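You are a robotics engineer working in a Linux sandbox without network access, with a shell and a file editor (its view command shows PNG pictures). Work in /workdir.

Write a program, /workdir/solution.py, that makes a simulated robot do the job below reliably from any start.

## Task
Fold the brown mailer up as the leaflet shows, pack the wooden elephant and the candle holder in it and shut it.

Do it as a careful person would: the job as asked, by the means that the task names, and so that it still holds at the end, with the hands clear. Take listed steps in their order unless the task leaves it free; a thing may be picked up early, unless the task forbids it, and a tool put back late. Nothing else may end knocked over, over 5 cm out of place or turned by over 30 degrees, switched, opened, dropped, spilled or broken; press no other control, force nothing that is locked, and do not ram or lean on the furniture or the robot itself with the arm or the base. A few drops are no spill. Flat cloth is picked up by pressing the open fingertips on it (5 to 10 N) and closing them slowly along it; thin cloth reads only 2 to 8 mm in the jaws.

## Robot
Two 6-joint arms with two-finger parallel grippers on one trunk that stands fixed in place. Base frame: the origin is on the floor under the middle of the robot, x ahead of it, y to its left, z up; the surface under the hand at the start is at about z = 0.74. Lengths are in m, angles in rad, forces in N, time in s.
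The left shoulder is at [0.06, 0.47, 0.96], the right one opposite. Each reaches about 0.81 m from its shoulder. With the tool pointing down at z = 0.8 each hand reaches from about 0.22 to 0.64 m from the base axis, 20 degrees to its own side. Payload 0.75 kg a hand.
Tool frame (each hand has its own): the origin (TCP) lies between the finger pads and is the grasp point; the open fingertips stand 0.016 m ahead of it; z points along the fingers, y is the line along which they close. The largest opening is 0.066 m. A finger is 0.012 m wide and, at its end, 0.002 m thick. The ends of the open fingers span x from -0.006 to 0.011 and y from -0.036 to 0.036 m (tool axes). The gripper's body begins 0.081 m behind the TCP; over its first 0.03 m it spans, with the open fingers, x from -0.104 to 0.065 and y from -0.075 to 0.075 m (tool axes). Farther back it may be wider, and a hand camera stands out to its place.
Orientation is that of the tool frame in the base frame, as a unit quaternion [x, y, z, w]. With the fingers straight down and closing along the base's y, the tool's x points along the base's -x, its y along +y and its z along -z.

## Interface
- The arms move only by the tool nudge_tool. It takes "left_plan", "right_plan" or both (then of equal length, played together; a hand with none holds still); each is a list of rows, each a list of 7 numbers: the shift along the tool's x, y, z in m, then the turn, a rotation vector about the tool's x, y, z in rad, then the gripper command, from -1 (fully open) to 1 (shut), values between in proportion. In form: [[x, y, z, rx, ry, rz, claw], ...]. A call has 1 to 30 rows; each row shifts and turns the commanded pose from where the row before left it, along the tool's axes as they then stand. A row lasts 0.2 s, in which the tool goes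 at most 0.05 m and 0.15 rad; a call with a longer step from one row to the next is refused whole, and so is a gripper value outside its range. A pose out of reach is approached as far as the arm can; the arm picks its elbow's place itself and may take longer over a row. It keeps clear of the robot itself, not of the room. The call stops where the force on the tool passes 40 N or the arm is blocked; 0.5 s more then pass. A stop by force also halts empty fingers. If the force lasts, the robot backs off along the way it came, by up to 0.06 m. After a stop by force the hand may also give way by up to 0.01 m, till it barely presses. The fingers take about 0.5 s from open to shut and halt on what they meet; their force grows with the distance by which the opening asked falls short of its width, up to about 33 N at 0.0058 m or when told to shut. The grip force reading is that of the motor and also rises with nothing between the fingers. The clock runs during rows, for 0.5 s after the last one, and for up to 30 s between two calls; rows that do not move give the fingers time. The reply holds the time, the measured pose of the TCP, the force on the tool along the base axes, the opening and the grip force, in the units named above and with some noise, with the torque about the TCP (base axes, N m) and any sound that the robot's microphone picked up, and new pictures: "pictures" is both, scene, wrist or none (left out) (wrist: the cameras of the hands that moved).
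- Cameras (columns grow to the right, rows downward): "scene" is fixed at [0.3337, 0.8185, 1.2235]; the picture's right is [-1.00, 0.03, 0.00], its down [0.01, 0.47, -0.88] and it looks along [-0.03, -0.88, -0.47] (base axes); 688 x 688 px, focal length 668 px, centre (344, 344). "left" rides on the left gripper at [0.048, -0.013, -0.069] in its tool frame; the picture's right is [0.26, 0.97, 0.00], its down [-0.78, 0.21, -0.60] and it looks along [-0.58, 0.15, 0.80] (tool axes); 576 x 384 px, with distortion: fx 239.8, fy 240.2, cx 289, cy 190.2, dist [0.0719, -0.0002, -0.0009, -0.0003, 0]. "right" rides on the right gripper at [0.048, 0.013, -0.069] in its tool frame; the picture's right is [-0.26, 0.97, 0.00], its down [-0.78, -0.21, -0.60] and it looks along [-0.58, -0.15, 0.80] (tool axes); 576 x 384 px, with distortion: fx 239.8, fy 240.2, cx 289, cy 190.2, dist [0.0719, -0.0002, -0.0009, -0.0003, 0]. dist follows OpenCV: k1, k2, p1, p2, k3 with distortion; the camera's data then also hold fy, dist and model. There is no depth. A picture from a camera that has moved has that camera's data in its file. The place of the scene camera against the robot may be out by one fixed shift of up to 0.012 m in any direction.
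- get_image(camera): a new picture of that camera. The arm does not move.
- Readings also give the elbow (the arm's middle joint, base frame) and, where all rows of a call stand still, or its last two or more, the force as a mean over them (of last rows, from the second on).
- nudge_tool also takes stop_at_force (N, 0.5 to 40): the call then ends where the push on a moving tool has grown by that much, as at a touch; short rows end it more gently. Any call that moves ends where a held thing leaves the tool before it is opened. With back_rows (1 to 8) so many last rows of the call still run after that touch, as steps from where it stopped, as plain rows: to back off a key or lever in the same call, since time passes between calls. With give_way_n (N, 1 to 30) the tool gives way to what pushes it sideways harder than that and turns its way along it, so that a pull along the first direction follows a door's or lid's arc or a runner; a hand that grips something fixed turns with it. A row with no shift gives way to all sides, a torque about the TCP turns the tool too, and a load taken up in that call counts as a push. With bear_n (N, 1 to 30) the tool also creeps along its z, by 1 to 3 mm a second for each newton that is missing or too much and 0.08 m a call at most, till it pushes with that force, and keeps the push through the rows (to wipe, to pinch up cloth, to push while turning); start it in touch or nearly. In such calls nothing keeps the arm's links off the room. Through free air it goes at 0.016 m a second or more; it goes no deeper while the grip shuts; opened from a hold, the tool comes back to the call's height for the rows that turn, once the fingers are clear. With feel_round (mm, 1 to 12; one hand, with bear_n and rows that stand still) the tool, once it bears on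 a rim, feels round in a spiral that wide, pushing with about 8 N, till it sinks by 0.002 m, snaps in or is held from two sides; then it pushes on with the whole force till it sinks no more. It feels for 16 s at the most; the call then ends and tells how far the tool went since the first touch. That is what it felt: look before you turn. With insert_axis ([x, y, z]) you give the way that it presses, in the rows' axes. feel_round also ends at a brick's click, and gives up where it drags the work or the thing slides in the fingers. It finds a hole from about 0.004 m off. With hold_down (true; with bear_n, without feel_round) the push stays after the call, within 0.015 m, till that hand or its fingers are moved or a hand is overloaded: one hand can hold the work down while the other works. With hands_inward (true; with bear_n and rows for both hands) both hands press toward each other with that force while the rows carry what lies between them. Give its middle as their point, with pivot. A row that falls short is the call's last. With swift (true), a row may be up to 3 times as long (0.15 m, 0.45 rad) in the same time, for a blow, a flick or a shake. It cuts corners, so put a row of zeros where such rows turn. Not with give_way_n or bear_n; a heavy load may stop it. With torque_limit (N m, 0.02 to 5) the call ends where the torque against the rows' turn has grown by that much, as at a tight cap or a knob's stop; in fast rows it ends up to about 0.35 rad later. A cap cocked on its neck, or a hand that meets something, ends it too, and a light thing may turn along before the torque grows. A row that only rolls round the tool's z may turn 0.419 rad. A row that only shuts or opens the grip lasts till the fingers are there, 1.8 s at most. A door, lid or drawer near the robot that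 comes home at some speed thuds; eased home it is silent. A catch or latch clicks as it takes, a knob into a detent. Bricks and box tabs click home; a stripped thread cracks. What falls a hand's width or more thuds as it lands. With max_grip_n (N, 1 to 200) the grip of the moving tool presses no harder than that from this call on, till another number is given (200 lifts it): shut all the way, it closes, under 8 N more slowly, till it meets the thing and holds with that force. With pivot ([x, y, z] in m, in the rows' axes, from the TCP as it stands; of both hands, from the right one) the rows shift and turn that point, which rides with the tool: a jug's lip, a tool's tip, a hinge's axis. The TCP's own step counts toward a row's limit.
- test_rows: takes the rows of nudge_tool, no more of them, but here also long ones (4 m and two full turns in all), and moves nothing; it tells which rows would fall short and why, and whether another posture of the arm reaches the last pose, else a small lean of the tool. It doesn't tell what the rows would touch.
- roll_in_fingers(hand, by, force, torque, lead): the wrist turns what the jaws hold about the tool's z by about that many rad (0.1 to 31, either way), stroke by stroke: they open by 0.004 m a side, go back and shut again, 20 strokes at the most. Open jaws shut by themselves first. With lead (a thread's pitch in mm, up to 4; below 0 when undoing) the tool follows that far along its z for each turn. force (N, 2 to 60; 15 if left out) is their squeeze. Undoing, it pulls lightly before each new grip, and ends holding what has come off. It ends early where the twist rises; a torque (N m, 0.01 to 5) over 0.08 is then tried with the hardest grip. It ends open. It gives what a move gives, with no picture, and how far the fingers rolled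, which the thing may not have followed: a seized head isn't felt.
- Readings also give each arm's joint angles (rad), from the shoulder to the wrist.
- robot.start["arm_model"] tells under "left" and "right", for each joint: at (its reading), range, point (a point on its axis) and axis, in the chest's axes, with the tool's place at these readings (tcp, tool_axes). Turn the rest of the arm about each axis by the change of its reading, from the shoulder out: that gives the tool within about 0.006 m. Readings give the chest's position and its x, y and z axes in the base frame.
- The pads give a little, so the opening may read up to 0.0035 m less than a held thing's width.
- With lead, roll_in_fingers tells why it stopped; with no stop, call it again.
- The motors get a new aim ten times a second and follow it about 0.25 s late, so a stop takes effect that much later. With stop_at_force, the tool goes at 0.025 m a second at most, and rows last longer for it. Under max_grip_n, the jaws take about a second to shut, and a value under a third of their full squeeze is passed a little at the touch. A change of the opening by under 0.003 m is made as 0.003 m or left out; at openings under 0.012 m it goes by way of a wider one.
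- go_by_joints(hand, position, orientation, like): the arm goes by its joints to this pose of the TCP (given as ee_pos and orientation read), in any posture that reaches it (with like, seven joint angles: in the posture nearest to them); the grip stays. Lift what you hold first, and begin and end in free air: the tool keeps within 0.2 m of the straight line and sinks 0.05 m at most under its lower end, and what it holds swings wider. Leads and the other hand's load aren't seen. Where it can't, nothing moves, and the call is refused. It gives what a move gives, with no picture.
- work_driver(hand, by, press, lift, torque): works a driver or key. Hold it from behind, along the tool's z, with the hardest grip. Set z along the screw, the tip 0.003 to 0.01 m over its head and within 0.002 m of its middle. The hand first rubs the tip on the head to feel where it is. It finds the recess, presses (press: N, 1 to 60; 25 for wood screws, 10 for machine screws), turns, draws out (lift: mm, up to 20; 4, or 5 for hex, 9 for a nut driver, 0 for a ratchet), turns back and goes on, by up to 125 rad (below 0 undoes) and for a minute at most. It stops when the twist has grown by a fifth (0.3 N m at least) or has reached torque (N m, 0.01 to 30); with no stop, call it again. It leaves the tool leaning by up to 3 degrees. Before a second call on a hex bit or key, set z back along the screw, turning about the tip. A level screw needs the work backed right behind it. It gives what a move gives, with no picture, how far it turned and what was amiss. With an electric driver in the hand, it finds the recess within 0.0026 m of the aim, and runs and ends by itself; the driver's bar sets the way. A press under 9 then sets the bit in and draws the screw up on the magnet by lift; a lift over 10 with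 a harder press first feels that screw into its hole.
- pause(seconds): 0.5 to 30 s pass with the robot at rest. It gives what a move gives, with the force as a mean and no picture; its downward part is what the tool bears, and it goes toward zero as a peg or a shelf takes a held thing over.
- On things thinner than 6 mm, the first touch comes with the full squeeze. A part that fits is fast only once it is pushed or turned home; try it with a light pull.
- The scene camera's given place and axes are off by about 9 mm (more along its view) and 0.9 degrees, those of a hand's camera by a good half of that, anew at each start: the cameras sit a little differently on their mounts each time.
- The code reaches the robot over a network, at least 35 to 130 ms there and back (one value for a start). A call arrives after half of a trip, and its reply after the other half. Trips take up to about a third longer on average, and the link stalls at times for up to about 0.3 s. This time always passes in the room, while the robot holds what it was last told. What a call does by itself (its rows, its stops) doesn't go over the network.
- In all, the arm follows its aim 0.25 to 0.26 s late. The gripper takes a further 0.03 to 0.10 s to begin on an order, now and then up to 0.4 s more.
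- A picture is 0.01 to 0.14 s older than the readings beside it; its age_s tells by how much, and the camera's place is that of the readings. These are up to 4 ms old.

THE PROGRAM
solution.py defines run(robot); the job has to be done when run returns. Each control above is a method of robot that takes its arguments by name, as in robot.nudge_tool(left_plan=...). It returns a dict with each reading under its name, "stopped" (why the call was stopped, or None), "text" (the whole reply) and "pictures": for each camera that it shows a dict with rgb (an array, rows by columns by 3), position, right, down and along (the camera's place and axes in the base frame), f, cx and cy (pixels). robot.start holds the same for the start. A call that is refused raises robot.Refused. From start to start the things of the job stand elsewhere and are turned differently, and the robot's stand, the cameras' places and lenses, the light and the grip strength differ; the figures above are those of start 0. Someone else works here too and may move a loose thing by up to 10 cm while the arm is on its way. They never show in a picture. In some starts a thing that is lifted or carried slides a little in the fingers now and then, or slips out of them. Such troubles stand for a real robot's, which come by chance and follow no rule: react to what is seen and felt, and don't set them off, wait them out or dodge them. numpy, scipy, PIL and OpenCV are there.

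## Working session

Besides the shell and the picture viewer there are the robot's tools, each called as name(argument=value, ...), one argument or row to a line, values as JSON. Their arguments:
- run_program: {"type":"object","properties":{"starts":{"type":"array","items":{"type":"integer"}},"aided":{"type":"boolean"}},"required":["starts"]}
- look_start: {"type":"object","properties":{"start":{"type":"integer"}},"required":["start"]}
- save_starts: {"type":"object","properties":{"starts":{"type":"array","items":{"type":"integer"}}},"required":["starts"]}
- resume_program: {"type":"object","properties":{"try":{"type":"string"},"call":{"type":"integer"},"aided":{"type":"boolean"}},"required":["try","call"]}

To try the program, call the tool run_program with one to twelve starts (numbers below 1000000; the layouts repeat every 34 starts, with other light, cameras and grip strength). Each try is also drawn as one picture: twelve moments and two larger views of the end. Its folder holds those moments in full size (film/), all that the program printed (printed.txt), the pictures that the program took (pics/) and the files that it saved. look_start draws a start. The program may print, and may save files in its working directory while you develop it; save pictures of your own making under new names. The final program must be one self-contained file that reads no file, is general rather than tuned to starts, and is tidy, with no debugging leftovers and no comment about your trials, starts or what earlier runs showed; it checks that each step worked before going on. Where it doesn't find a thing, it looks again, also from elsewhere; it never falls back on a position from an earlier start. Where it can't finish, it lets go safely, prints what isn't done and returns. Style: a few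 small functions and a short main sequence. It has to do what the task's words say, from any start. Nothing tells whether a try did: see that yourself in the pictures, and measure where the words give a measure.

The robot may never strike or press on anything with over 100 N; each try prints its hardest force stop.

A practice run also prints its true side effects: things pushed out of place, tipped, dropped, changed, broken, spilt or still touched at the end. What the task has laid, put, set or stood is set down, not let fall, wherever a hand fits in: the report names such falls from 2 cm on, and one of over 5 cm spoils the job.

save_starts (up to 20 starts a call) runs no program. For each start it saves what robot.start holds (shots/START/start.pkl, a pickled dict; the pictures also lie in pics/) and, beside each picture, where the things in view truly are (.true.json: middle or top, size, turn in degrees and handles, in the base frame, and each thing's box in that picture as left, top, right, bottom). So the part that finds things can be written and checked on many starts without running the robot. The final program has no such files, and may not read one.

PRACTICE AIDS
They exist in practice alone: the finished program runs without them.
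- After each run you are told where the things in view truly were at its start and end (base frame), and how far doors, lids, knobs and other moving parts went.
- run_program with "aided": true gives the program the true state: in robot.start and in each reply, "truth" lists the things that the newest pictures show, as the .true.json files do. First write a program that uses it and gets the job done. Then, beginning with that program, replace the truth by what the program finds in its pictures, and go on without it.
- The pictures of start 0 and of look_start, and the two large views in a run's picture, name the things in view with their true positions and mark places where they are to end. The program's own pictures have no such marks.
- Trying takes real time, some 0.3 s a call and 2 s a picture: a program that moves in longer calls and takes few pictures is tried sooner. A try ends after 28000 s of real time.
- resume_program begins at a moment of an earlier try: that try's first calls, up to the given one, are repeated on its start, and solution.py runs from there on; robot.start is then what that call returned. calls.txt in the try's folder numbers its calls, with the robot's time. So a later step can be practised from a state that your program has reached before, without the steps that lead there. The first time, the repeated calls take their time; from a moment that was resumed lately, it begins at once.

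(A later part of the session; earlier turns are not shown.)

View /workdir/pics/m_scene.png

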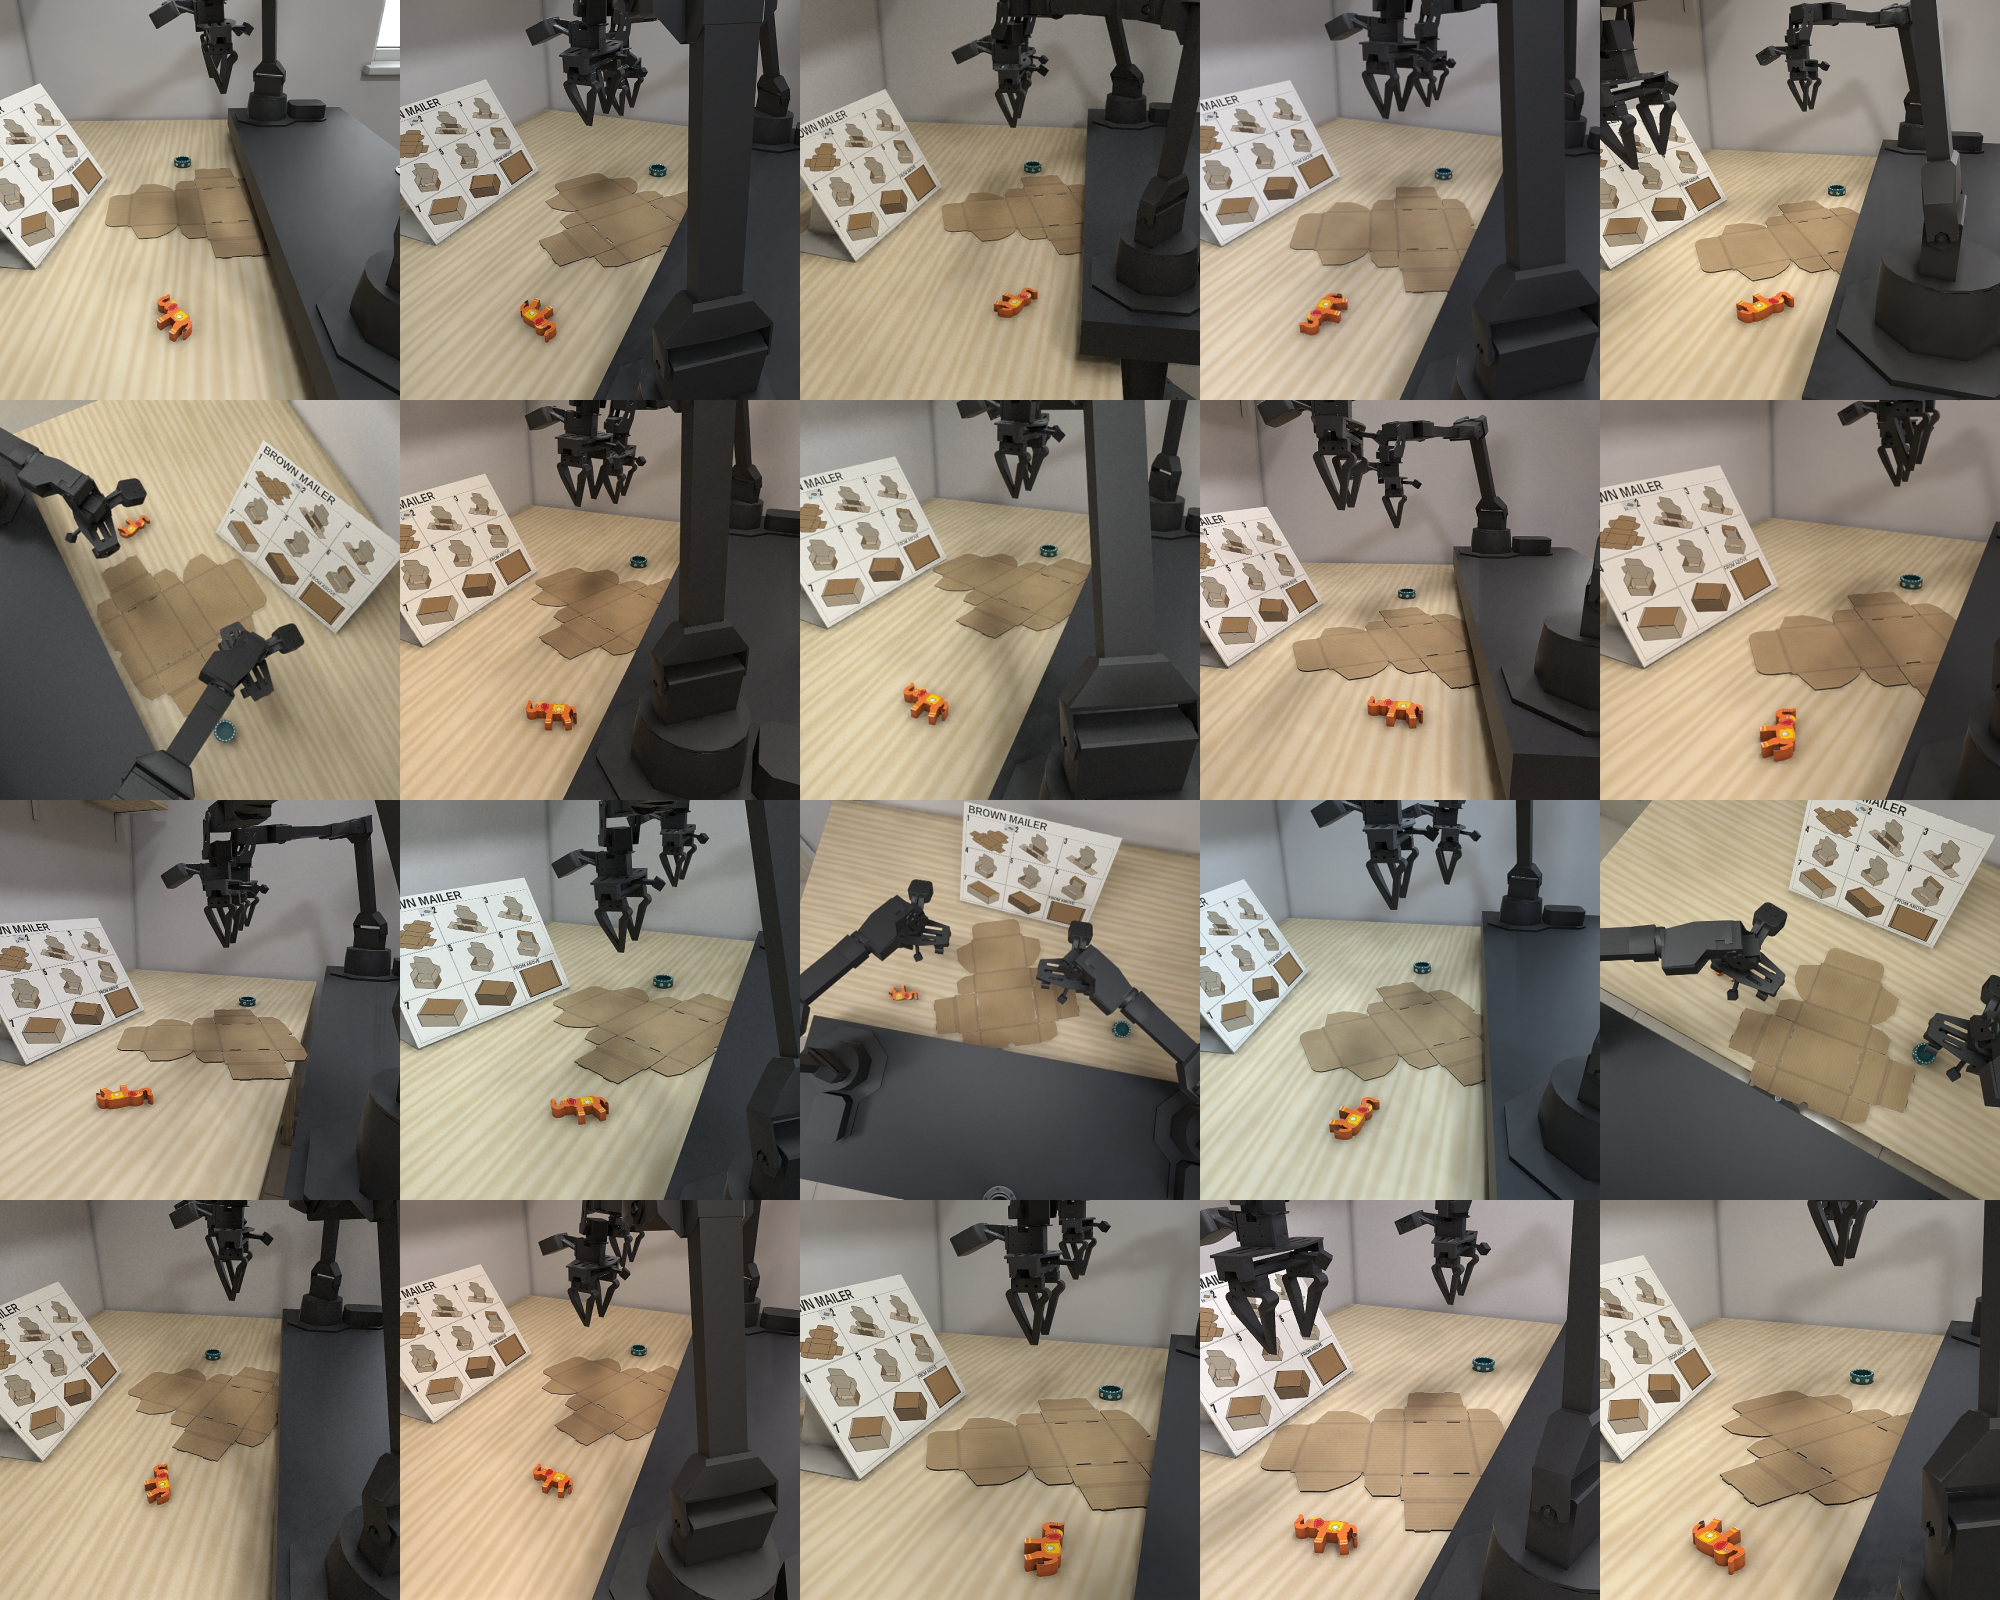

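```bash
cd /workdir; python3 - <<'E'
import cv2,numpy as np
a=cv2.imread('shots/12/pics/000_scene.png');b=cv2.imread('shots/5/pics/000_scene.png');c=cv2.imread('shots/14/pics/000_scene.png')
cv2.imwrite('pics/a.png',np.hstack([cv2.resize(b[60:410,340:688],None,fx=3,fy=3,interpolation=cv2.INTER_CUBIC),cv2.resize(c[230:580,190:540],None,fx=3,fy=3,interpolation=cv2.INTER_CUBIC)]))
E
```

```text
(no output)
```

View /workdir/pics/a.png

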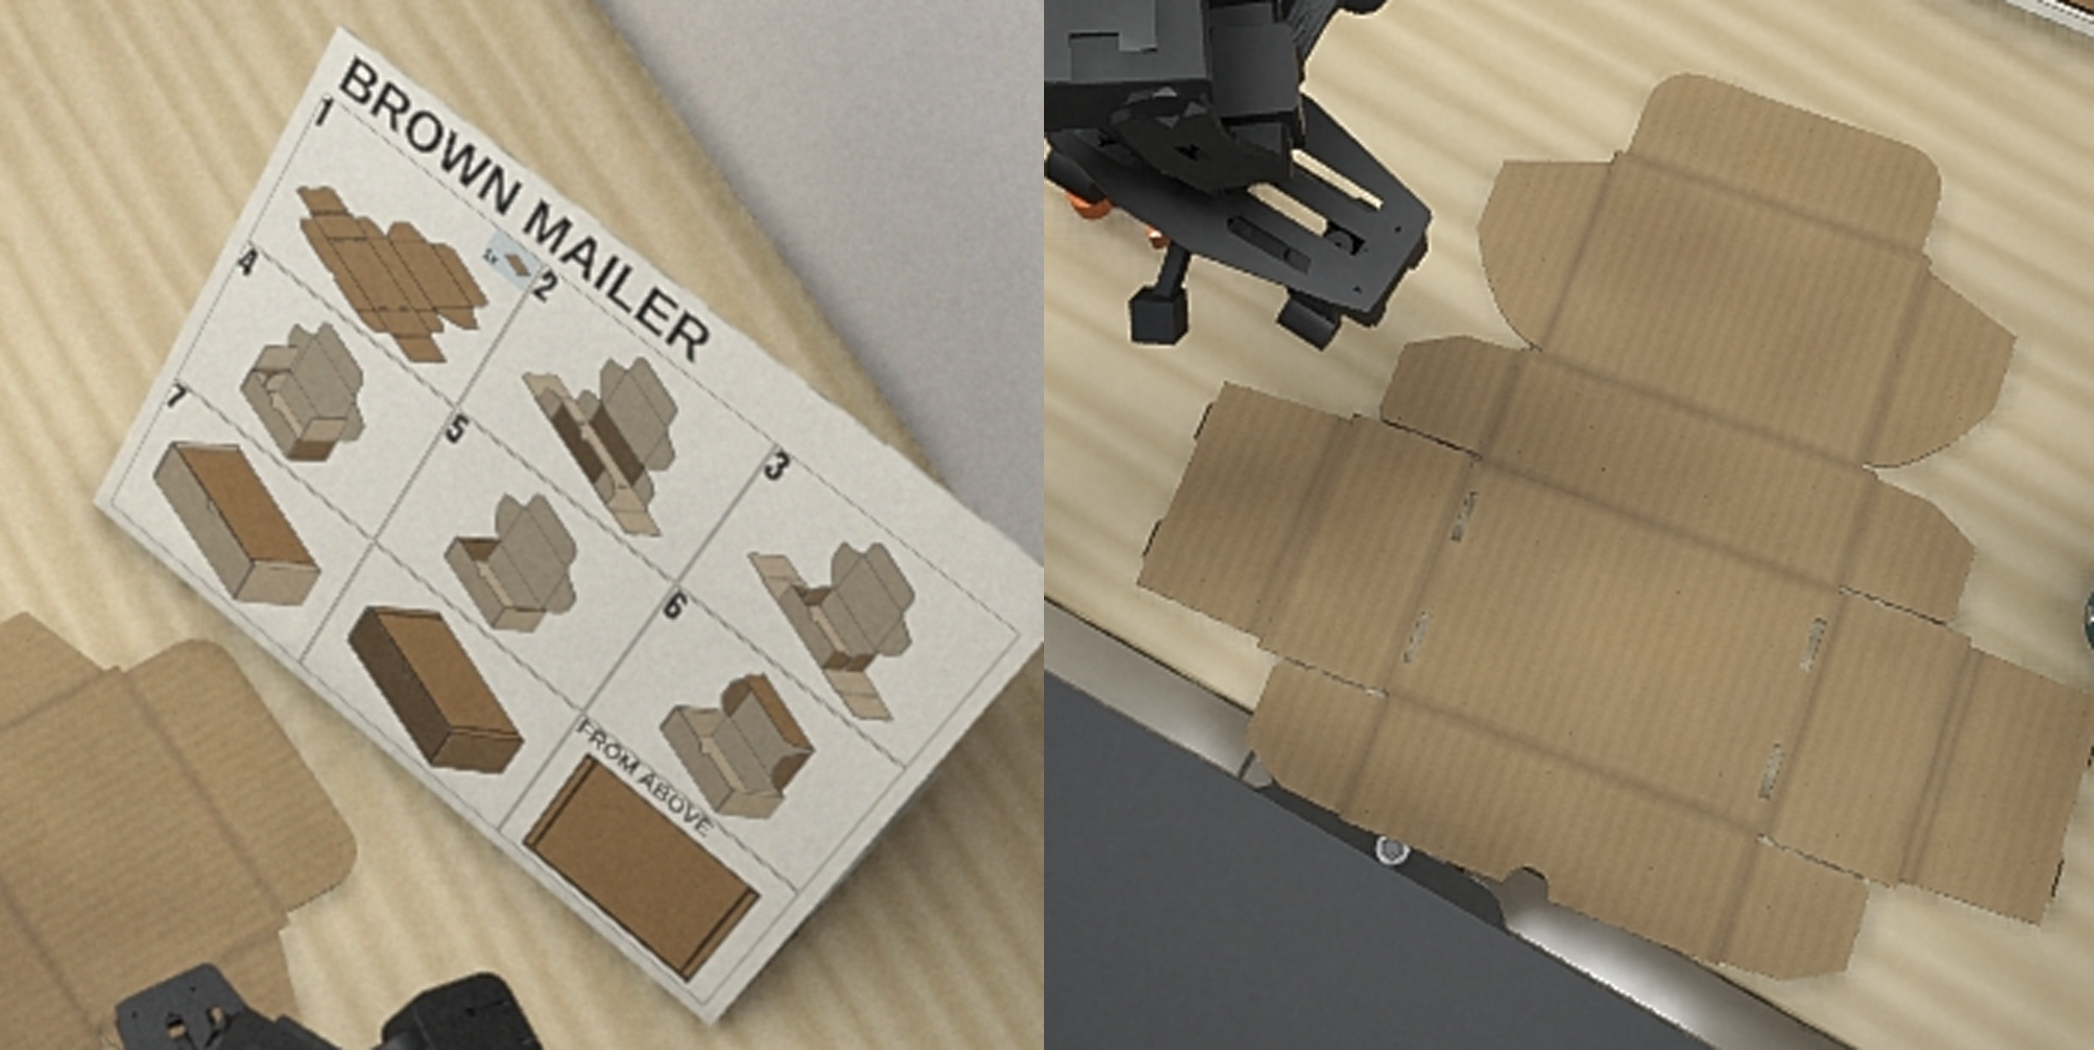

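```bash
mkdir -p /workdir/dev && cd /workdir && cat > dev/lib0.py <<'E'
import numpy as np, cv2, pickle, time
from scipy.spatial.transform import Rotation as Rot
np.set_printoptions(precision=4, suppress=True, linewidth=200)
HANDS=('left','right')
def unit(v):
    v=np.asarray(v,float); return v/np.linalg.norm(v)
def frame(z,y):
    z=unit(z); y=np.asarray(y,float); y=unit(y-z*(y@z)); return np.column_stack([np.cross(y,z),y,z])
class Rig:
    def __init__(s,robot):
        s.robot=robot; s.r=robot.start; s.log=[]
        s.cmd={h:s.pose(h) for h in HANDS}; s.claw={h:-1. for h in HANDS}
    def pose(s,h):
        return np.array(s.r[h+'_ee_pos']), Rot.from_quat(s.r[h+'_orientation']).as_matrix()
    def rows(s,h,p,R,n,claw):
        p0,R0=s.cmd[h]; rv=Rot.from_matrix(R0.T@R).as_rotvec()/n; d=(p-p0)/n; out=[]
        for i in range(n):
            out.append([*map(float,R0.T@d),*map(float,rv),float(claw)]); R0=R0@Rot.from_rotvec(rv).as_matrix()
        return out
    def go(s,step=0.04,claw=None,pictures='none',hold=0,**kw):
        T={h:kw.pop(h) for h in HANDS if h in kw}
        n=1
        for h,(p,R) in T.items():
            n=max(n,int(np.ceil(np.linalg.norm(p-s.cmd[h][0])/step)),int(np.ceil(Rot.from_matrix(s.cmd[h][1].T@R).magnitude()/0.14)))
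            if claw is not None: s.claw[h]=claw
        plans={h:s.rows(h,np.array(p,float),R,n,s.claw[h])+[[0,0,0,0,0,0,s.claw[h]]]*hold for h,(p,R) in T.items()}
        n+=hold
        for i in range(0,n,30):
            s.r=s.robot.nudge_tool(**{h+'_plan':v[i:i+30] for h,v in plans.items()},pictures=pictures if i+30>=n else 'none',**kw)
        for h,(p,R) in T.items():
            s.cmd[h]=(np.array(p,float),R); q,Q=s.pose(h)
            print(h,'t',s.r['time'],'cmd',np.array(p),'err',(q-p)*1000,'rot',np.degrees(Rot.from_matrix(Q@R.T).as_rotvec()).round(1),'F',s.r[h+'_wrist_force'],s.r['stopped'])
        s.log.append(s.r)
        return s.r
E
cat dev/lib0.py > solution.py; cat >> solution.py <<'E'
def run(robot):
    g=Rig(robot)
    print([m for m in dir(robot) if not m.startswith('_')])
    print(robot.start.keys())
    D=frame([0,0,-1],[0,1,0])
    for i in range(3):
        g.go(left=g.cmd['left'],right=g.cmd['right'])
    print(g.r['text'])
    # leaflet close view
    g.go(left=(np.array([0.30,0.30,1.0]),D),right=(np.array([0.30,-0.30,1.0]),D),pictures='both')
    print(g.r['text']); print(g.r.keys())
    for i in range(3):
        g.go(left=g.cmd['left'],right=g.cmd['right'])
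    g.go(left=(np.array([0.56,0.05,0.98]),frame([0.25,0,-1],[0,1,0])),pictures='wrist')
    g.go(left=(np.array([0.45,0.0,1.0]),frame([-0.6,0,-0.8],[0,1,0])),pictures='wrist')
    g.go(left=(np.array([0.33,0.0,0.95]),frame([-0.6,0,-0.8],[0,1,0])),pictures='wrist')
    g.go(left=(np.array([0.30,0.30,1.0]),D),pictures='wrist',claw=1,hold=3)
    g.go(right=(np.array([0.33,-0.05,0.95]),frame([-0.6,0,-0.8],[0,1,0])),pictures='both')
    g.go(right=(np.array([0.30,-0.05,0.85]),D),pictures='both',claw=1)
    print(robot.test_rows(right_plan=[[0.0,0,0.05,0,0,0,1],[-0.5,0,0,0,0,0,1]]))
    for r in g.log: 
        for c in r.get('pictures',{}).values(): c.pop('rgb',None)
    pickle.dump(g.log,open('log.pkl','wb'))
E
```

```text
(no output)
```

run_program(
  starts=[5],
  aided=true,
)

```text
start 5: the program ran to its end; ended at 18 s after 14 calls; force stops 0; side effects: none; picture: runs/004_start5/film.png
truly, at the start (base frame, m): brown mailer middle [0.315, -0.041, 0.741], turned -87.0 degrees; wooden elephant middle [0.385, 0.263, 0.748], turned -159.0 degrees; brown mailer inside top [0.319, -0.04, 0.743], turned -87.0 degrees; candle holder middle [0.342, -0.339, 0.75], turned -90.0 degrees; brown mailer right inner wall middle [0.325, -0.231, 0.741], turned to 0.0 degrees (shut 90.0, open 0.0); brown mailer right wall top middle [0.323, -0.198, 0.741], turned to 0.0 degrees (shut 90.0, open 0.0); brown mailer right back ear middle [0.409, -0.152, 0.741], turned to 0.0 degrees (shut 90.0, open 0.0); brown mailer right outer wall middle [0.321, -0.164, 0.741], turned to -0.0 degrees (shut 90.0, open 0.0); brown mailer right lid wing middle [0.498, -0.136, 0.741], turned to 0.0 degrees (shut 90.0, open 0.0); brown mailer right front ear middle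 [0.233, -0.161, 0.741], turned to -0.0 degrees (shut 90.0, open 0.0); brown mailer left outer wall middle [0.308, 0.083, 0.741], turned to -0.0 degrees (shut 90.0, open 0.0); brown mailer left wall top middle [0.306, 0.117, 0.741], turned to 0.0 degrees (shut 90.0, open 0.0); brown mailer left front ear middle [0.22, 0.071, 0.741], turned to -0.0 degrees (shut 90.0, open 0.0); brown mailer left inner wall middle [0.304, 0.15, 0.741], turned to 0.0 degrees (shut 90.0, open 0.0); brown mailer back wall middle [0.404, -0.036, 0.741], turned to -0.0 degrees (shut 90.0, open 0.0); brown mailer left back ear middle [0.397, 0.08, 0.741], turned to 0.0 degrees (shut 90.0, open 0.0)
truly, at the end (base frame, m): brown mailer middle [0.315, -0.041, 0.741], turned -87.0 degrees; wooden elephant middle [0.385, 0.263, 0.748], turned -159.0 degrees; brown mailer inside top [0.319, -0.04, 0.743], turned -87.0 degrees; candle holder middle [0.342, -0.339, 0.75], turned -90.0 degrees; brown mailer front wall middle [0.225, -0.045, 0.741], turned to 0.0 degrees (shut 90.0, open 0.0); brown mailer back wall middle [0.404, -0.036, 0.741], turned to -0.0 degrees (shut 90.0, open 0.0); brown mailer right outer wall middle [0.321, -0.164, 0.741], turned to -0.0 degrees (shut 90.0, open 0.0); brown mailer right front ear middle [0.233, -0.161, 0.741], turned to -0.0 degrees (shut 90.0, open 0.0); brown mailer left outer wall middle [0.308, 0.083, 0.741], turned to -0.0 degrees (shut 90.0, open 0.0); brown mailer left front ear middle [0.22, 0.071, 0.741], turned to -0.0 degrees (shut 90.0, open 0.0); brown mailer right wall top middle [0.323, -0.198, 0.741], turned to 0.0 degrees (shut 90.0, open 0.0); brown mailer right back ear middle [0.409, -0.152, 0.741], turned to 0.0 degrees (shut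 90.0, open 0.0); brown mailer left back ear middle [0.397, 0.08, 0.741], turned to 0.0 degrees (shut 90.0, open 0.0); brown mailer left wall top middle [0.306, 0.117, 0.741], turned to 0.0 degrees (shut 90.0, open 0.0); brown mailer right inner wall middle [0.325, -0.231, 0.741], turned to 0.0 degrees (shut 90.0, open 0.0); brown mailer lid middle [0.492, -0.031, 0.741], turned to -0.0 degrees (shut 90.0, open 0.0)
truly, parts that move: brown mailer right inner wall turns from 90 (shut) to 0 (open) degrees: 0 at the start, 0 to 0 on the way, 0 at the end; brown mailer right wall top turns from 90 (shut) to 0 (open) degrees: 0 at the start, 0 to 0 on the way, 0 at the end; brown mailer right back ear turns from 90 (shut) to 0 (open) degrees: 0 at the start, 0 to 0 on the way, 0 at the end; brown mailer right outer wall turns from 90 (shut) to 0 (open) degrees: -0 at the start, -0 to -0 on the way, -0 at the end; brown mailer right lid wing turns from 90 (shut) to 0 (open) degrees: 0 at the start, 0 to 0 on the way, 0 at the end; brown mailer right front ear turns from 90 (shut) to 0 (open) degrees: -0 at the start, -0 to -0 on the way, -0 at the end; brown mailer left outer wall turns from 90 (shut) to 0 (open) degrees: -0 at the start, -0 to -0 on the way, -0 at the end; brown mailer left wall top turns from 90 (shut) to 0 (open) degrees: 0 at the start, 0 to 0 on the way, 0 at the end
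0, 'foot_top_z': [0.74, 0.76]}, {'name': 'brown mailer front wall', 'centre': [0.225, -0.045, 0.741], 'moves': 'turns', 'axis': [-0.05, 1.0, 0.0], 'pivot': [0.256, -0.044, 0.741], 'now': 0.0, 'shut_open': [90.0, 0.0]}, {'name': 'brown mailer back wall', 'centre': [0.404, -0.036, 0.741], 'moves': 'turns', 'axis': [0.05, -1.0, 0.0], 'pivot': [0.374, -0.037, 0.741], 'now': -0.0, 'shut_open': [90.0, 0.0]}, {'name': 'brown mailer right outer wall', 'centre': [0.321, -0.164, 0.741], 'moves': 'turns', 'axis': [-1.0, -0.05, 0.0], 'pivot': [0.32, -0.134, 0.741], 'now': -0.0, 'shut_open': [90.0, 0.0]}, {'name': 'brown mailer right front ear', 'centre': [0.233, -0.161, 0.741], 'handles': [[0.238, -0.182, 0.741]], 'moves': 'turns', 'axis': [-1.0, -0.05, 0.0], 'pivot': [0.229, -0.135, 0.741], 'now': -0.0, 'shut_open': [90.0, 0.0]}, {'name': 'brown mailer left outer wall', 'centre': [0.308, 0.083, 0.741], 'moves': 'turns', 'axis': [1.0, 0.05, 0.0], 'pivot': [0.31, 0.053, 0.741], 'now': -0.0, 'shut_open': [90.0, 0.0]}, {'name': 'brown mailer left front ear', 'centre': [0.22, 0.071, 0.741], 'handles': [[0.223, 0.092, 0.741]], 'moves': 'turns', 'axis': [1.0, 0.05, 0.0], 'pivot': [0.22, 0.044, 0.741], 'now': -0.0, 'shut_open': [90.0, 0.0]}, {'name': 'brown mailer right wall top', 'centre': [0.323, -0.198, 0.741], 'moves': 'turns', 'axis': [-1.0, -0.05, 0.0], 'pivot': [0.323, -0.195, 0.741], 'now': 0.0, 'shut_open': [90.0, 0.0]}, {'name': 'brown mailer right back ear', 'centre': [0.409, -0.152, 0.741], 'handles': [[0.406, -0.173, 0.741]], 'moves': 'turns', 'axis': [-1.0, -0.05, 0.0], 'pivot': [0.409, -0.126, 0.741], 'now': 0.0, 'shut_open': [90.0, 0.0]}, {'name': 'brown mailer left back ear', 'centre': [0.397, 0.08, 0.741], 'handles': [[0.391, 0.101, 0.741]], 'moves': 'turns', 'axis': [1.0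, 0.05, 0.0], 'pivot': [0.4, 0.054, 0.741], 'now': 0.0, 'shut_open': [90.0, 0.0]}, {'name': 'brown mailer left wall top', 'centre': [0.306, 0.117, 0.741], 'moves': 'turns', 'axis': [1.0, 0.05, 0.0], 'pivot': [0.306, 0.114, 0.741], 'now': 0.0, 'shut_open': [90.0, 0.0]}, {'name': 'brown mailer right inner wall', 'centre': [0.325, -0.231, 0.741], 'handles': [[0.326, -0.254, 0.741]], 'moves': 'turns', 'axis': [-1.0, -0.05, 0.0], 'pivot': [0.323, -0.201, 0.741], 'now': 0.0, 'shut_open': [90.0, 0.0]}, {'name': 'brown mailer lid', 'centre': [0.492, -0.031, 0.741], 'moves': 'turns', 'axis': [0.05, -1.0, 0.0], 'pivot': [0.434, -0.034, 0.741], 'now': -0.0, 'shut_open': [90.0, 0.0]}], 'pictures': {}}
```

```bash
cd /workdir/runs/004_start5; ls . pics film; cut -c1-420 printed.txt; cat calls.txt | cut -c1-200
```

```text
.:
calls.txt
film
film.png
log.pkl
pics
printed.txt
solution.py

film:
00_0s.png
01_0s.png
02_4s.png
03_4s.png
04_10s.png
05_10s.png
06_16s.png
07_16s.png
08_18s.png
09_18s.png
10_18s.png
11_18s.png

pics:
000_left.json
000_left.png
000_right.json
000_right.png
000_scene.json
000_scene.png
004_left.json
004_left.png
004_right.json
004_right.png
004_scene.json
004_scene.png
008_left.json
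008_left.png
009_left.json
009_left.png
011_left.json
011_left.png
012_left.json
012_left.png
013_right.json
013_right.png
013_scene.json
013_scene.png
014_right.json
014_right.png
014_scene.json
014_scene.png
['Refused', 'start']
dict_keys(['stopped', 'text', 'time', 'left_ee_pos', 'left_orientation', 'left_wrist_force', 'left_ft_torque', 'left_grip_width', 'left_gripper_force', 'left_joint angles', 'left_elbow', 'right_ee_pos', 'right_orientation', 'right_wrist_force', 'right_ft_torque', 'right_grip_width', 'right_gripper_force', 'right_joint angles', 'right_elbow', 'chest position', 'chest axes', 'truth', 'pictures', 'arm_model'])
left t 0.8 cmd [0.2707 0.1044 1.0588] err [0.  0.  0.1] rot [0. 0. 0.] F [-1.1, 2.2, -2.0] None
right t 0.8 cmd [ 0.4042 -0.2736  0.9789] err [0.  0.1 0. ] rot [0. 0. 0.] F [-1.2, 0.4, 1.0] None
left t 1.6 cmd [0.2707 0.1044 1.0588] err [0.  0.  0.1] rot [0. 0. 0.] F [-1.8, 2.6, -2.0] None
right t 1.6 cmd [ 0.4042 -0.2736  0.9789] err [0.  0.1 0. ] rot [0. 0. 0.] F [-0.2, 0.7, -0.2] None
left t 2.4 cmd [0.2707 0.1044 1.0588] err [0.  0.  0.2] rot [0. 0. 0.] F [-1.8, 2.7, -1.9] None
right t 2.4 cmd [ 0.4042 -0.2736  0.9789] err [0.1 0.  0. ] rot [0. 0. 0.] F [-0.3, 0.0, 0.7] None
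time: 2.4
left_ee_pos: [0.2707, 0.1044, 1.059]
left_orientation: [0.0, 1.0, 0.006, -0.003]
left_wrist_force: [-1.8, 2.7, -1.9]
left_mean force: [-1.39, 2.76, -2.25]
left_ft_torque: [-0.12, -0.03, 0.0]
left_grip_width: 0.0659
left_gripper_force: 0.1
left_joint angles: [1.047, 0.227, 0.0, 1.279, 0.0, 1.651, 1.047]
left_elbow: [0.123, 0.3609, 1.2389]
right_ee_pos: [0.4043, -0.2736, 0.9789]
right_orientation: [-0.001, 1.0, -0.003, -0.004]
right_wrist_force: [-0.3, 0.0, 0.7]
right_mean force: [0.0, 0.3, 0.05]
right_ft_torque: [-0.07, 0.0, 0.02]
right_grip_width: 0.0659
right_gripper_force: 0.1
right_joint angles: [0.518, 0.159, 0.0, 1.641, 0.0, 1.353, 0.517]
right_elbow: [0.152, -0.4169, 1.2469]
left joints allow a turn about the tool's z of: [4.014, -1.92]
right joints allow a turn about the tool's z of: [2.443, -3.491]
chest position: [-0.0001, 0.0002, 0.96]
chest axes: [[1.0, 0.0, 0.0], [0.0, 1.0, 0.0], [0.0, 0.0, 1.0]]
left t 4.2 cmd [0.3 0.3 1. ] err [ 1.1 -3.  -0.7] rot [0.3 0.5 0.1] F [6.9, -4.9, 2.4] None
right t 4.2 cmd [ 0.3 -0.3  1. ] err [ 3.2  1.5 -2.4] rot [-0.3  0.2  0. ] F [6.7, 4.5, 2.2] None
time: 4.2
left_ee_pos: [0.3011, 0.297, 0.9993]
left_orientation: [-0.001, 1.0, 0.003, -0.004]
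left_wrist_force: [6.9, -4.9, 2.4]
left_ft_torque: [0.16, 0.12, 0.01]
left_grip_width: 0.0659
left_gripper_force: 0.1
left_joint angles: [0.621, -0.175, 0.0, 1.97, 0.002, 1.356, 0.621]
left_elbow: [0.0649, 0.466, 1.2662]
right_ee_pos: [0.3032, -0.2985, 0.9976]
right_orientation: [0.0, 1.0, -0.003, -0.002]
right_wrist_force: [6.7, 4.5, 2.2]
right_ft_torque: [0.01, -0.1, -0.01]
right_grip_width: 0.0659
right_gripper_force: 0.0
right_joint angles: [0.616, -0.173, 0.0, 1.974, -0.002, 1.347, 0.616]
right_elbow: [0.0659, -0.4659, 1.266]
left joints allow a turn about the tool's z of: [3.665, -2.443]
right joints allow a turn about the tool's z of: [2.443, -3.665]
chest position: [-0.0001, 0.0002, 0.96]
chest axes: [[1.0, 0.0, 0.0], [0.0, 1.0, 0.0], [0.0, 0.0, 1.0]]
dict_keys(['stopped', 'text', 'time', 'left_ee_pos', 'left_orientation', 'left_wrist_force', 'left_ft_torque', 'left_grip_width', 'left_gripper_force', 'left_joint angles', 'left_elbow', 'right_ee_pos', 'right_orientation', 'right_wrist_force', 'right_ft_torque', 'right_grip_width', 'right_gripper_force', 'right_joint angles', 'right_elbow', "left joints allow a turn about the tool's z of", "right joints allow a turn
left t 5.0 cmd [0.3 0.3 1. ] err [ 0.9 -1.3 -1.8] rot [0.1 0.7 0.1] F [8.2, -5.3, 2.6] None
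right t 5.0 cmd [ 0.3 -0.3  1. ] err [ 2.2  1.3 -2.8] rot [-0.3  0.3  0. ] F [5.2, 5.3, -0.4] None
left t 5.8 cmd [0.3 0.3 1. ] err [ 0.8 -1.2 -1.9] rot [0.1 0.7 0.1] F [6.5, -5.8, 1.7] None
right t 5.8 cmd [ 0.3 -0.3  1. ] err [ 2.1  1.2 -2.8] rot [-0.3  0.3  0. ] F [5.8, 3.4, 1.0] None
left t 6.5 cmd [0.3 0.3 1. ] err [ 0.7 -1.1 -2. ] rot [0.1 0.7 0.1] F [6.8, -5.3, 2.6] None
right t 6.5 cmd [ 0.3 -0.3  1. ] err [ 2.   1.2 -2.8] rot [-0.3  0.3  0. ] F [5.1, 4.6, 0.0] None
left t 9.0 cmd [0.56 0.05 0.98] err [-43.5  41.3  -0.9] rot [0.1 3.5 0.2] F [-3.9, 3.8, -0.7] None
left t 9.8 cmd [0.45 0.   1.  ] err [ 68.1  88.9 -24.8] rot [ -0.1 -47.7   0. ] F [3.8, -3.9, -1.2] None
left t 11.2 cmd [0.33 0.   0.95] err [140.   90.4 -88. ] rot [ -0.2 -47.5   0.2] F [3.0, -3.4, 3.2] None
left t 14.1 cmd [0.3 0.3 1. ] err [ 112.2   87.4 -133.3] rot [ -0.5 -46.9   0. ] F [7.1, -3.8, -3.3] None
right t 16.1 cmd [ 0.33 -0.05  0.95] err [ 1.6 -4.2  2.9] rot [-0.4 -0.9 -0.2] F [-12.5, -13.1, -2.5] None
right t 17.7 cmd [ 0.3  -0.05  0.85] err [  0.2  -1.8 -12. ] rot [-1.8  0.8 -0.1] F [5.9, 10.8, -3.3] None
{'stopped': None, 'text': 'right hand would fall short: row 2 (row 2: joint 2 at its end (1 is at the shoulder); short by 0.306 m and 0.0 rad; no clear posture reaches the last pose from here)', 'right hand would fall short': 'row 2 (row 2: joint 2 at its end (1 is at the shoulder); short by 0.306 m and 0.0 rad; no clear posture reaches the last pose from here)', 'truth': [{'name': 'brown mailer', 'centre': [0.315, -
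1 0.8 s nudge_tool
2 1.6 s nudge_tool
3 2.4 s nudge_tool
4 4.2 s nudge_tool
5 5.0 s nudge_tool
6 5.8 s nudge_tool
7 6.5 s nudge_tool
8 9.0 s nudge_tool
9 9.8 s nudge_tool
10 11.2 s nudge_tool
11 14.1 s nudge_tool
12 16.1 s nudge_tool
13 17.7 s nudge_tool
14 17.8 s test_rows
```

View /workdir/runs/004_start5/film.png

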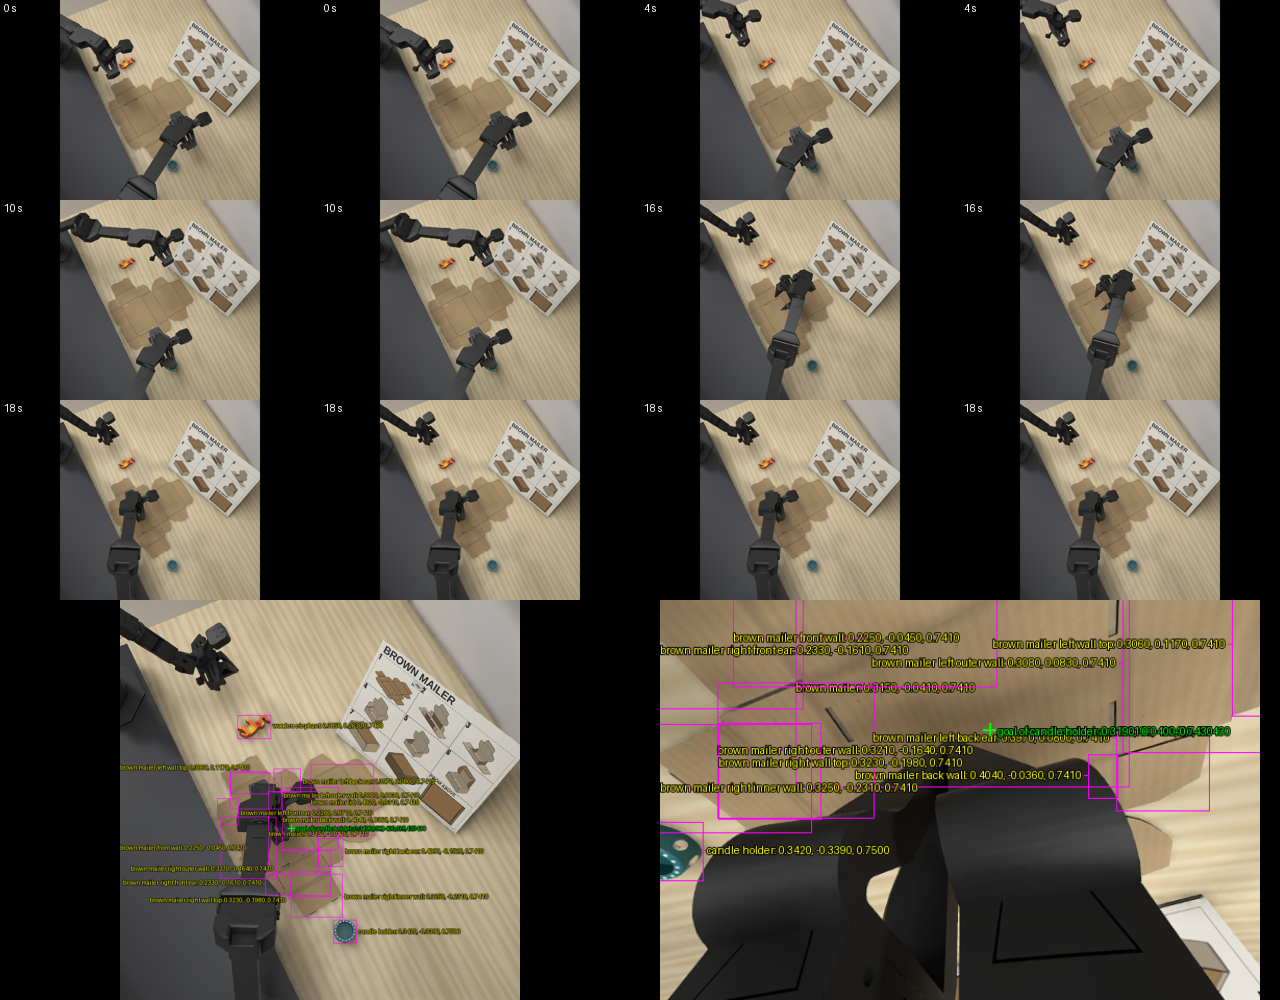

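```bash
cd /workdir; cat > dev/mont.py <<'E'
import sys,cv2,numpy as np,glob
# usage: mont.py out cols width files...
out,cols,w=sys.argv[1],int(sys.argv[2]),int(sys.argv[3]);ims=[]
for f in sys.argv[4:]:
    a=cv2.imread(f);a=cv2.resize(a,(w,int(a.shape[0]*w/a.shape[1])),interpolation=cv2.INTER_AREA if w<a.shape[1] else cv2.INTER_CUBIC)
    cv2.putText(a,'/'.join(f.split('/')[-3::2])[:-4],(4,14),0,0.45,(0,0,255),1);ims.append(a)
rows=[]
for i in range(0,len(ims),cols):
    r=ims[i:i+cols];h=max(a.shape[0] for a in r)
    r=[np.pad(a,((0,h-a.shape[0]),(0,0),(0,0))) for a in r]+[np.zeros((h,w,3),np.uint8)]*(cols-len(r));rows.append(np.hstack(r))
cv2.imwrite(out,np.vstack(rows))
E
P=runs/004_start5/pics; python3 dev/mont.py pics/a.png 3 576 $P/004_left.png $P/004_right.png $P/008_left.png $P/009_left.png $P/013_right.png $P/014_right.png
```

```text
(no output)
```

View /workdir/pics/a.png

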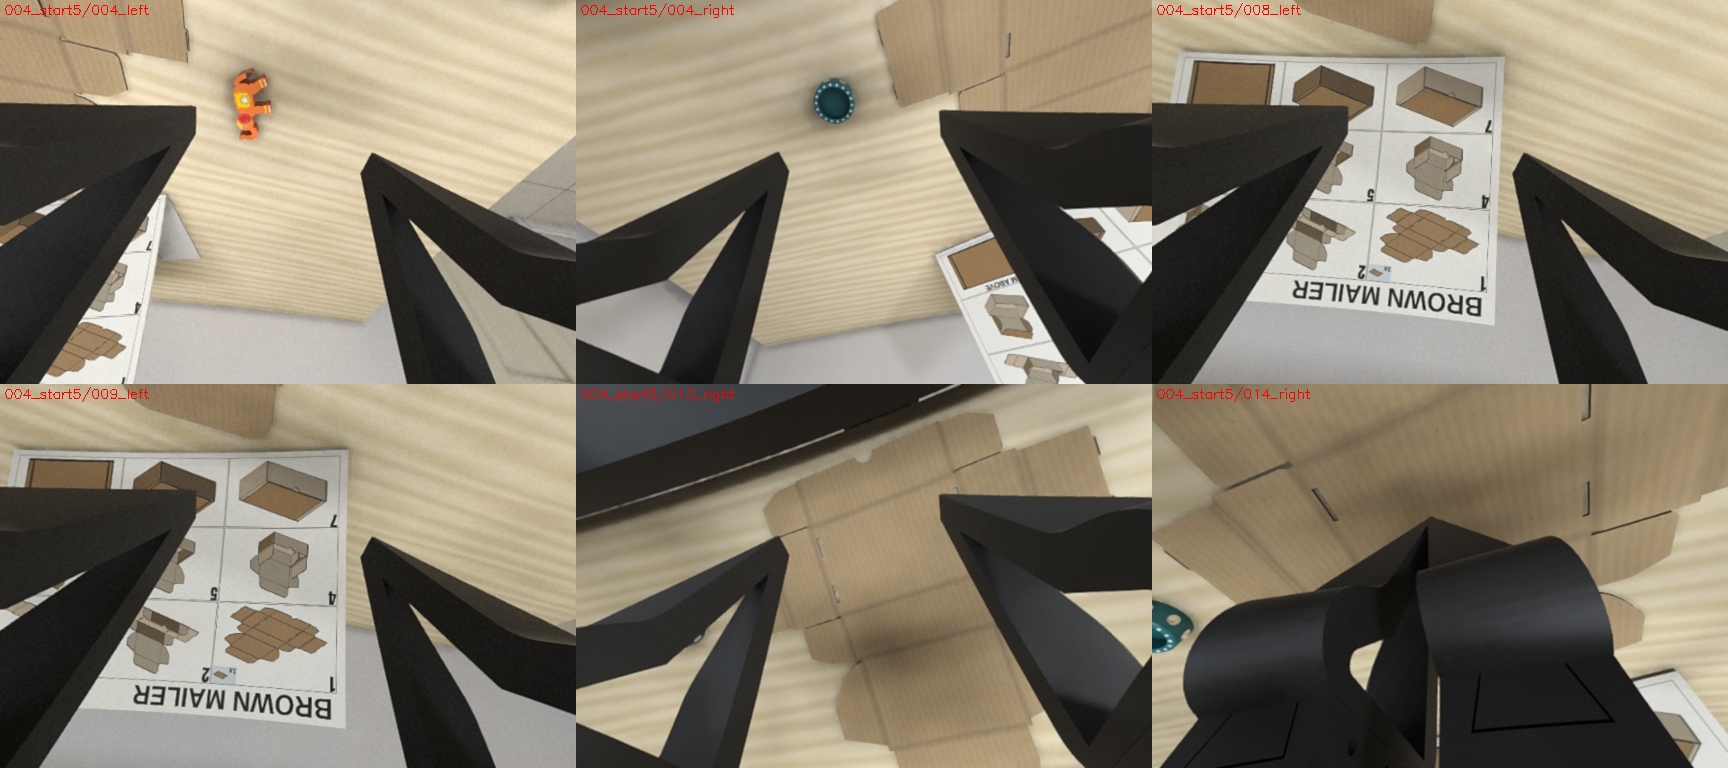

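```bash
cd /workdir; cat > dev/geo.py <<'E'
import json,pickle,numpy as np,cv2,collections
np.set_printoptions(precision=4,suppress=True)
acc=collections.defaultdict(list)
def truth(s):
    T={}
    for c in('scene','left','right'):
        for t in json.load(open(f'shots/{s}/pics/000_{c}.true.json'))['things']: T[t['name']]=t
    return T
def boxframe(T):
    c=np.array(T['brown mailer']['centre'][:2]);
    a=np.radians(T['brown mailer']['yaw']+90)
    if 'brown mailer left inner wall' in T and 'brown mailer right inner wall' in T:
        d=np.subtract(T['brown mailer left inner wall']['handles'][0],T['brown mailer right inner wall']['handles'][0]);a=np.arctan2(d[1],d[0])-np.pi/2
    return c,a
if __name__=='__main__':
  for s in range(40):
    T=truth(s);c,a=boxframe(T);R=np.array([[np.cos(a),np.sin(a)],[-np.sin(a),np.cos(a)]])
    for n,t in T.items():
        if 'pivot' in t:
            acc[n].append(np.r_[R@(np.array(t['pivot'][:2])-c),R@(np.array(t['centre'][:2])-c),R@(np.array(t.get('handles',[t['centre']])[0][:2])-c)])
  for n,v in sorted(acc.items()): print(n,len(v),np.mean(v,0)*1000)
  out=[]
  for s in (14,12,31,39,5,37):
    T=truth(s);c,a=boxframe(T);P=pickle.load(open(f'shots/{s}/start.pkl','rb'))['pictures']['scene']
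    X,Y=np.meshgrid(np.arange(0.95,-0.05,-0.0016),np.arange(0.5,-0.5,-0.0016),indexing='ij')
    W=np.stack([X,Y,0*X+0.743],-1)-P['position'];z=W@P['along']
    im=cv2.remap(P['rgb'],(P['cx']+P['f']*(W@P['right'])/z).astype('f'),(P['cy']+P['f']*(W@P['down'])/z).astype('f'),cv2.INTER_CUBIC)[...,::-1].copy()
    for x in np.arange(0,0.95,0.1): cv2.line(im,(0,int((0.95-x)/.0016)),(12,int((0.95-x)/.0016)),(0,0,255));cv2.putText(im,'%.1f'%x,(14,int((0.95-x)/.0016)+4),0,.4,(0,0,255))
    out.append(im)
  cv2.imwrite('pics/a.png',np.vstack([np.hstack(out[:3]),np.hstack(out[3:])]))
E
python3 dev/geo.py
```

```text
brown mailer back wall 40 [58.9694  0.0162 89.6913 -0.0354 89.6913 -0.0354]
brown mailer front wall 22 [-59.1248   0.0011 -89.4024   0.0625 -89.4024   0.0625]
brown mailer left back ear 36 [ 90.2662  89.8579  88.3115 116.0909  84.2464 136.9065]
brown mailer left front ear 18 [-90.2741  89.9429 -88.3108 116.1999 -84.4167 136.9347]
brown mailer left inner wall 32 [ -0.0426 161.1971  -0.145  191.0559  -0.1606 213.5062]
brown mailer left lid wing 28 [175.8549  81.9029 178.3981 104.2209 190.6534 125.8265]
brown mailer left outer wall 32 [  0.0038  93.2347  -0.0083 123.9462  -0.0083 123.9462]
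brown mailer left wall top 34 [ -0.0471 154.2952  -0.0559 157.8923  -0.0559 157.8923]
brown mailer lid 24 [119.9872  -0.034  177.4395  -0.1186 177.4395  -0.1186]
brown mailer right back ear 38 [  90.085   -89.9654   88.0991 -116.0633   84.2029 -136.8485]
brown mailer right front ear 27 [ -90.352   -89.7901  -88.3519 -116.0403  -84.4277 -136.8505]
brown mailer right inner wall 33 [  -0.2103 -161.0987   -0.0588 -191.1595   -0.2214 -213.5549]
brown mailer right lid wing 27 [ 175.6041  -82.0207  178.2742 -104.7077  190.4957 -126.0123]
brown mailer right outer wall 39 [  -0.0762  -93.3179   -0.0797 -123.9499   -0.0797 -123.9499]
brown mailer right wall top 39 [  -0.0684 -154.2752   -0.0152 -157.72     -0.0152 -157.72  ]
brown mailer tuck flap 11 [234.5396  -0.3589 261.7923  -0.4567 280.9044  -0.3552]
```

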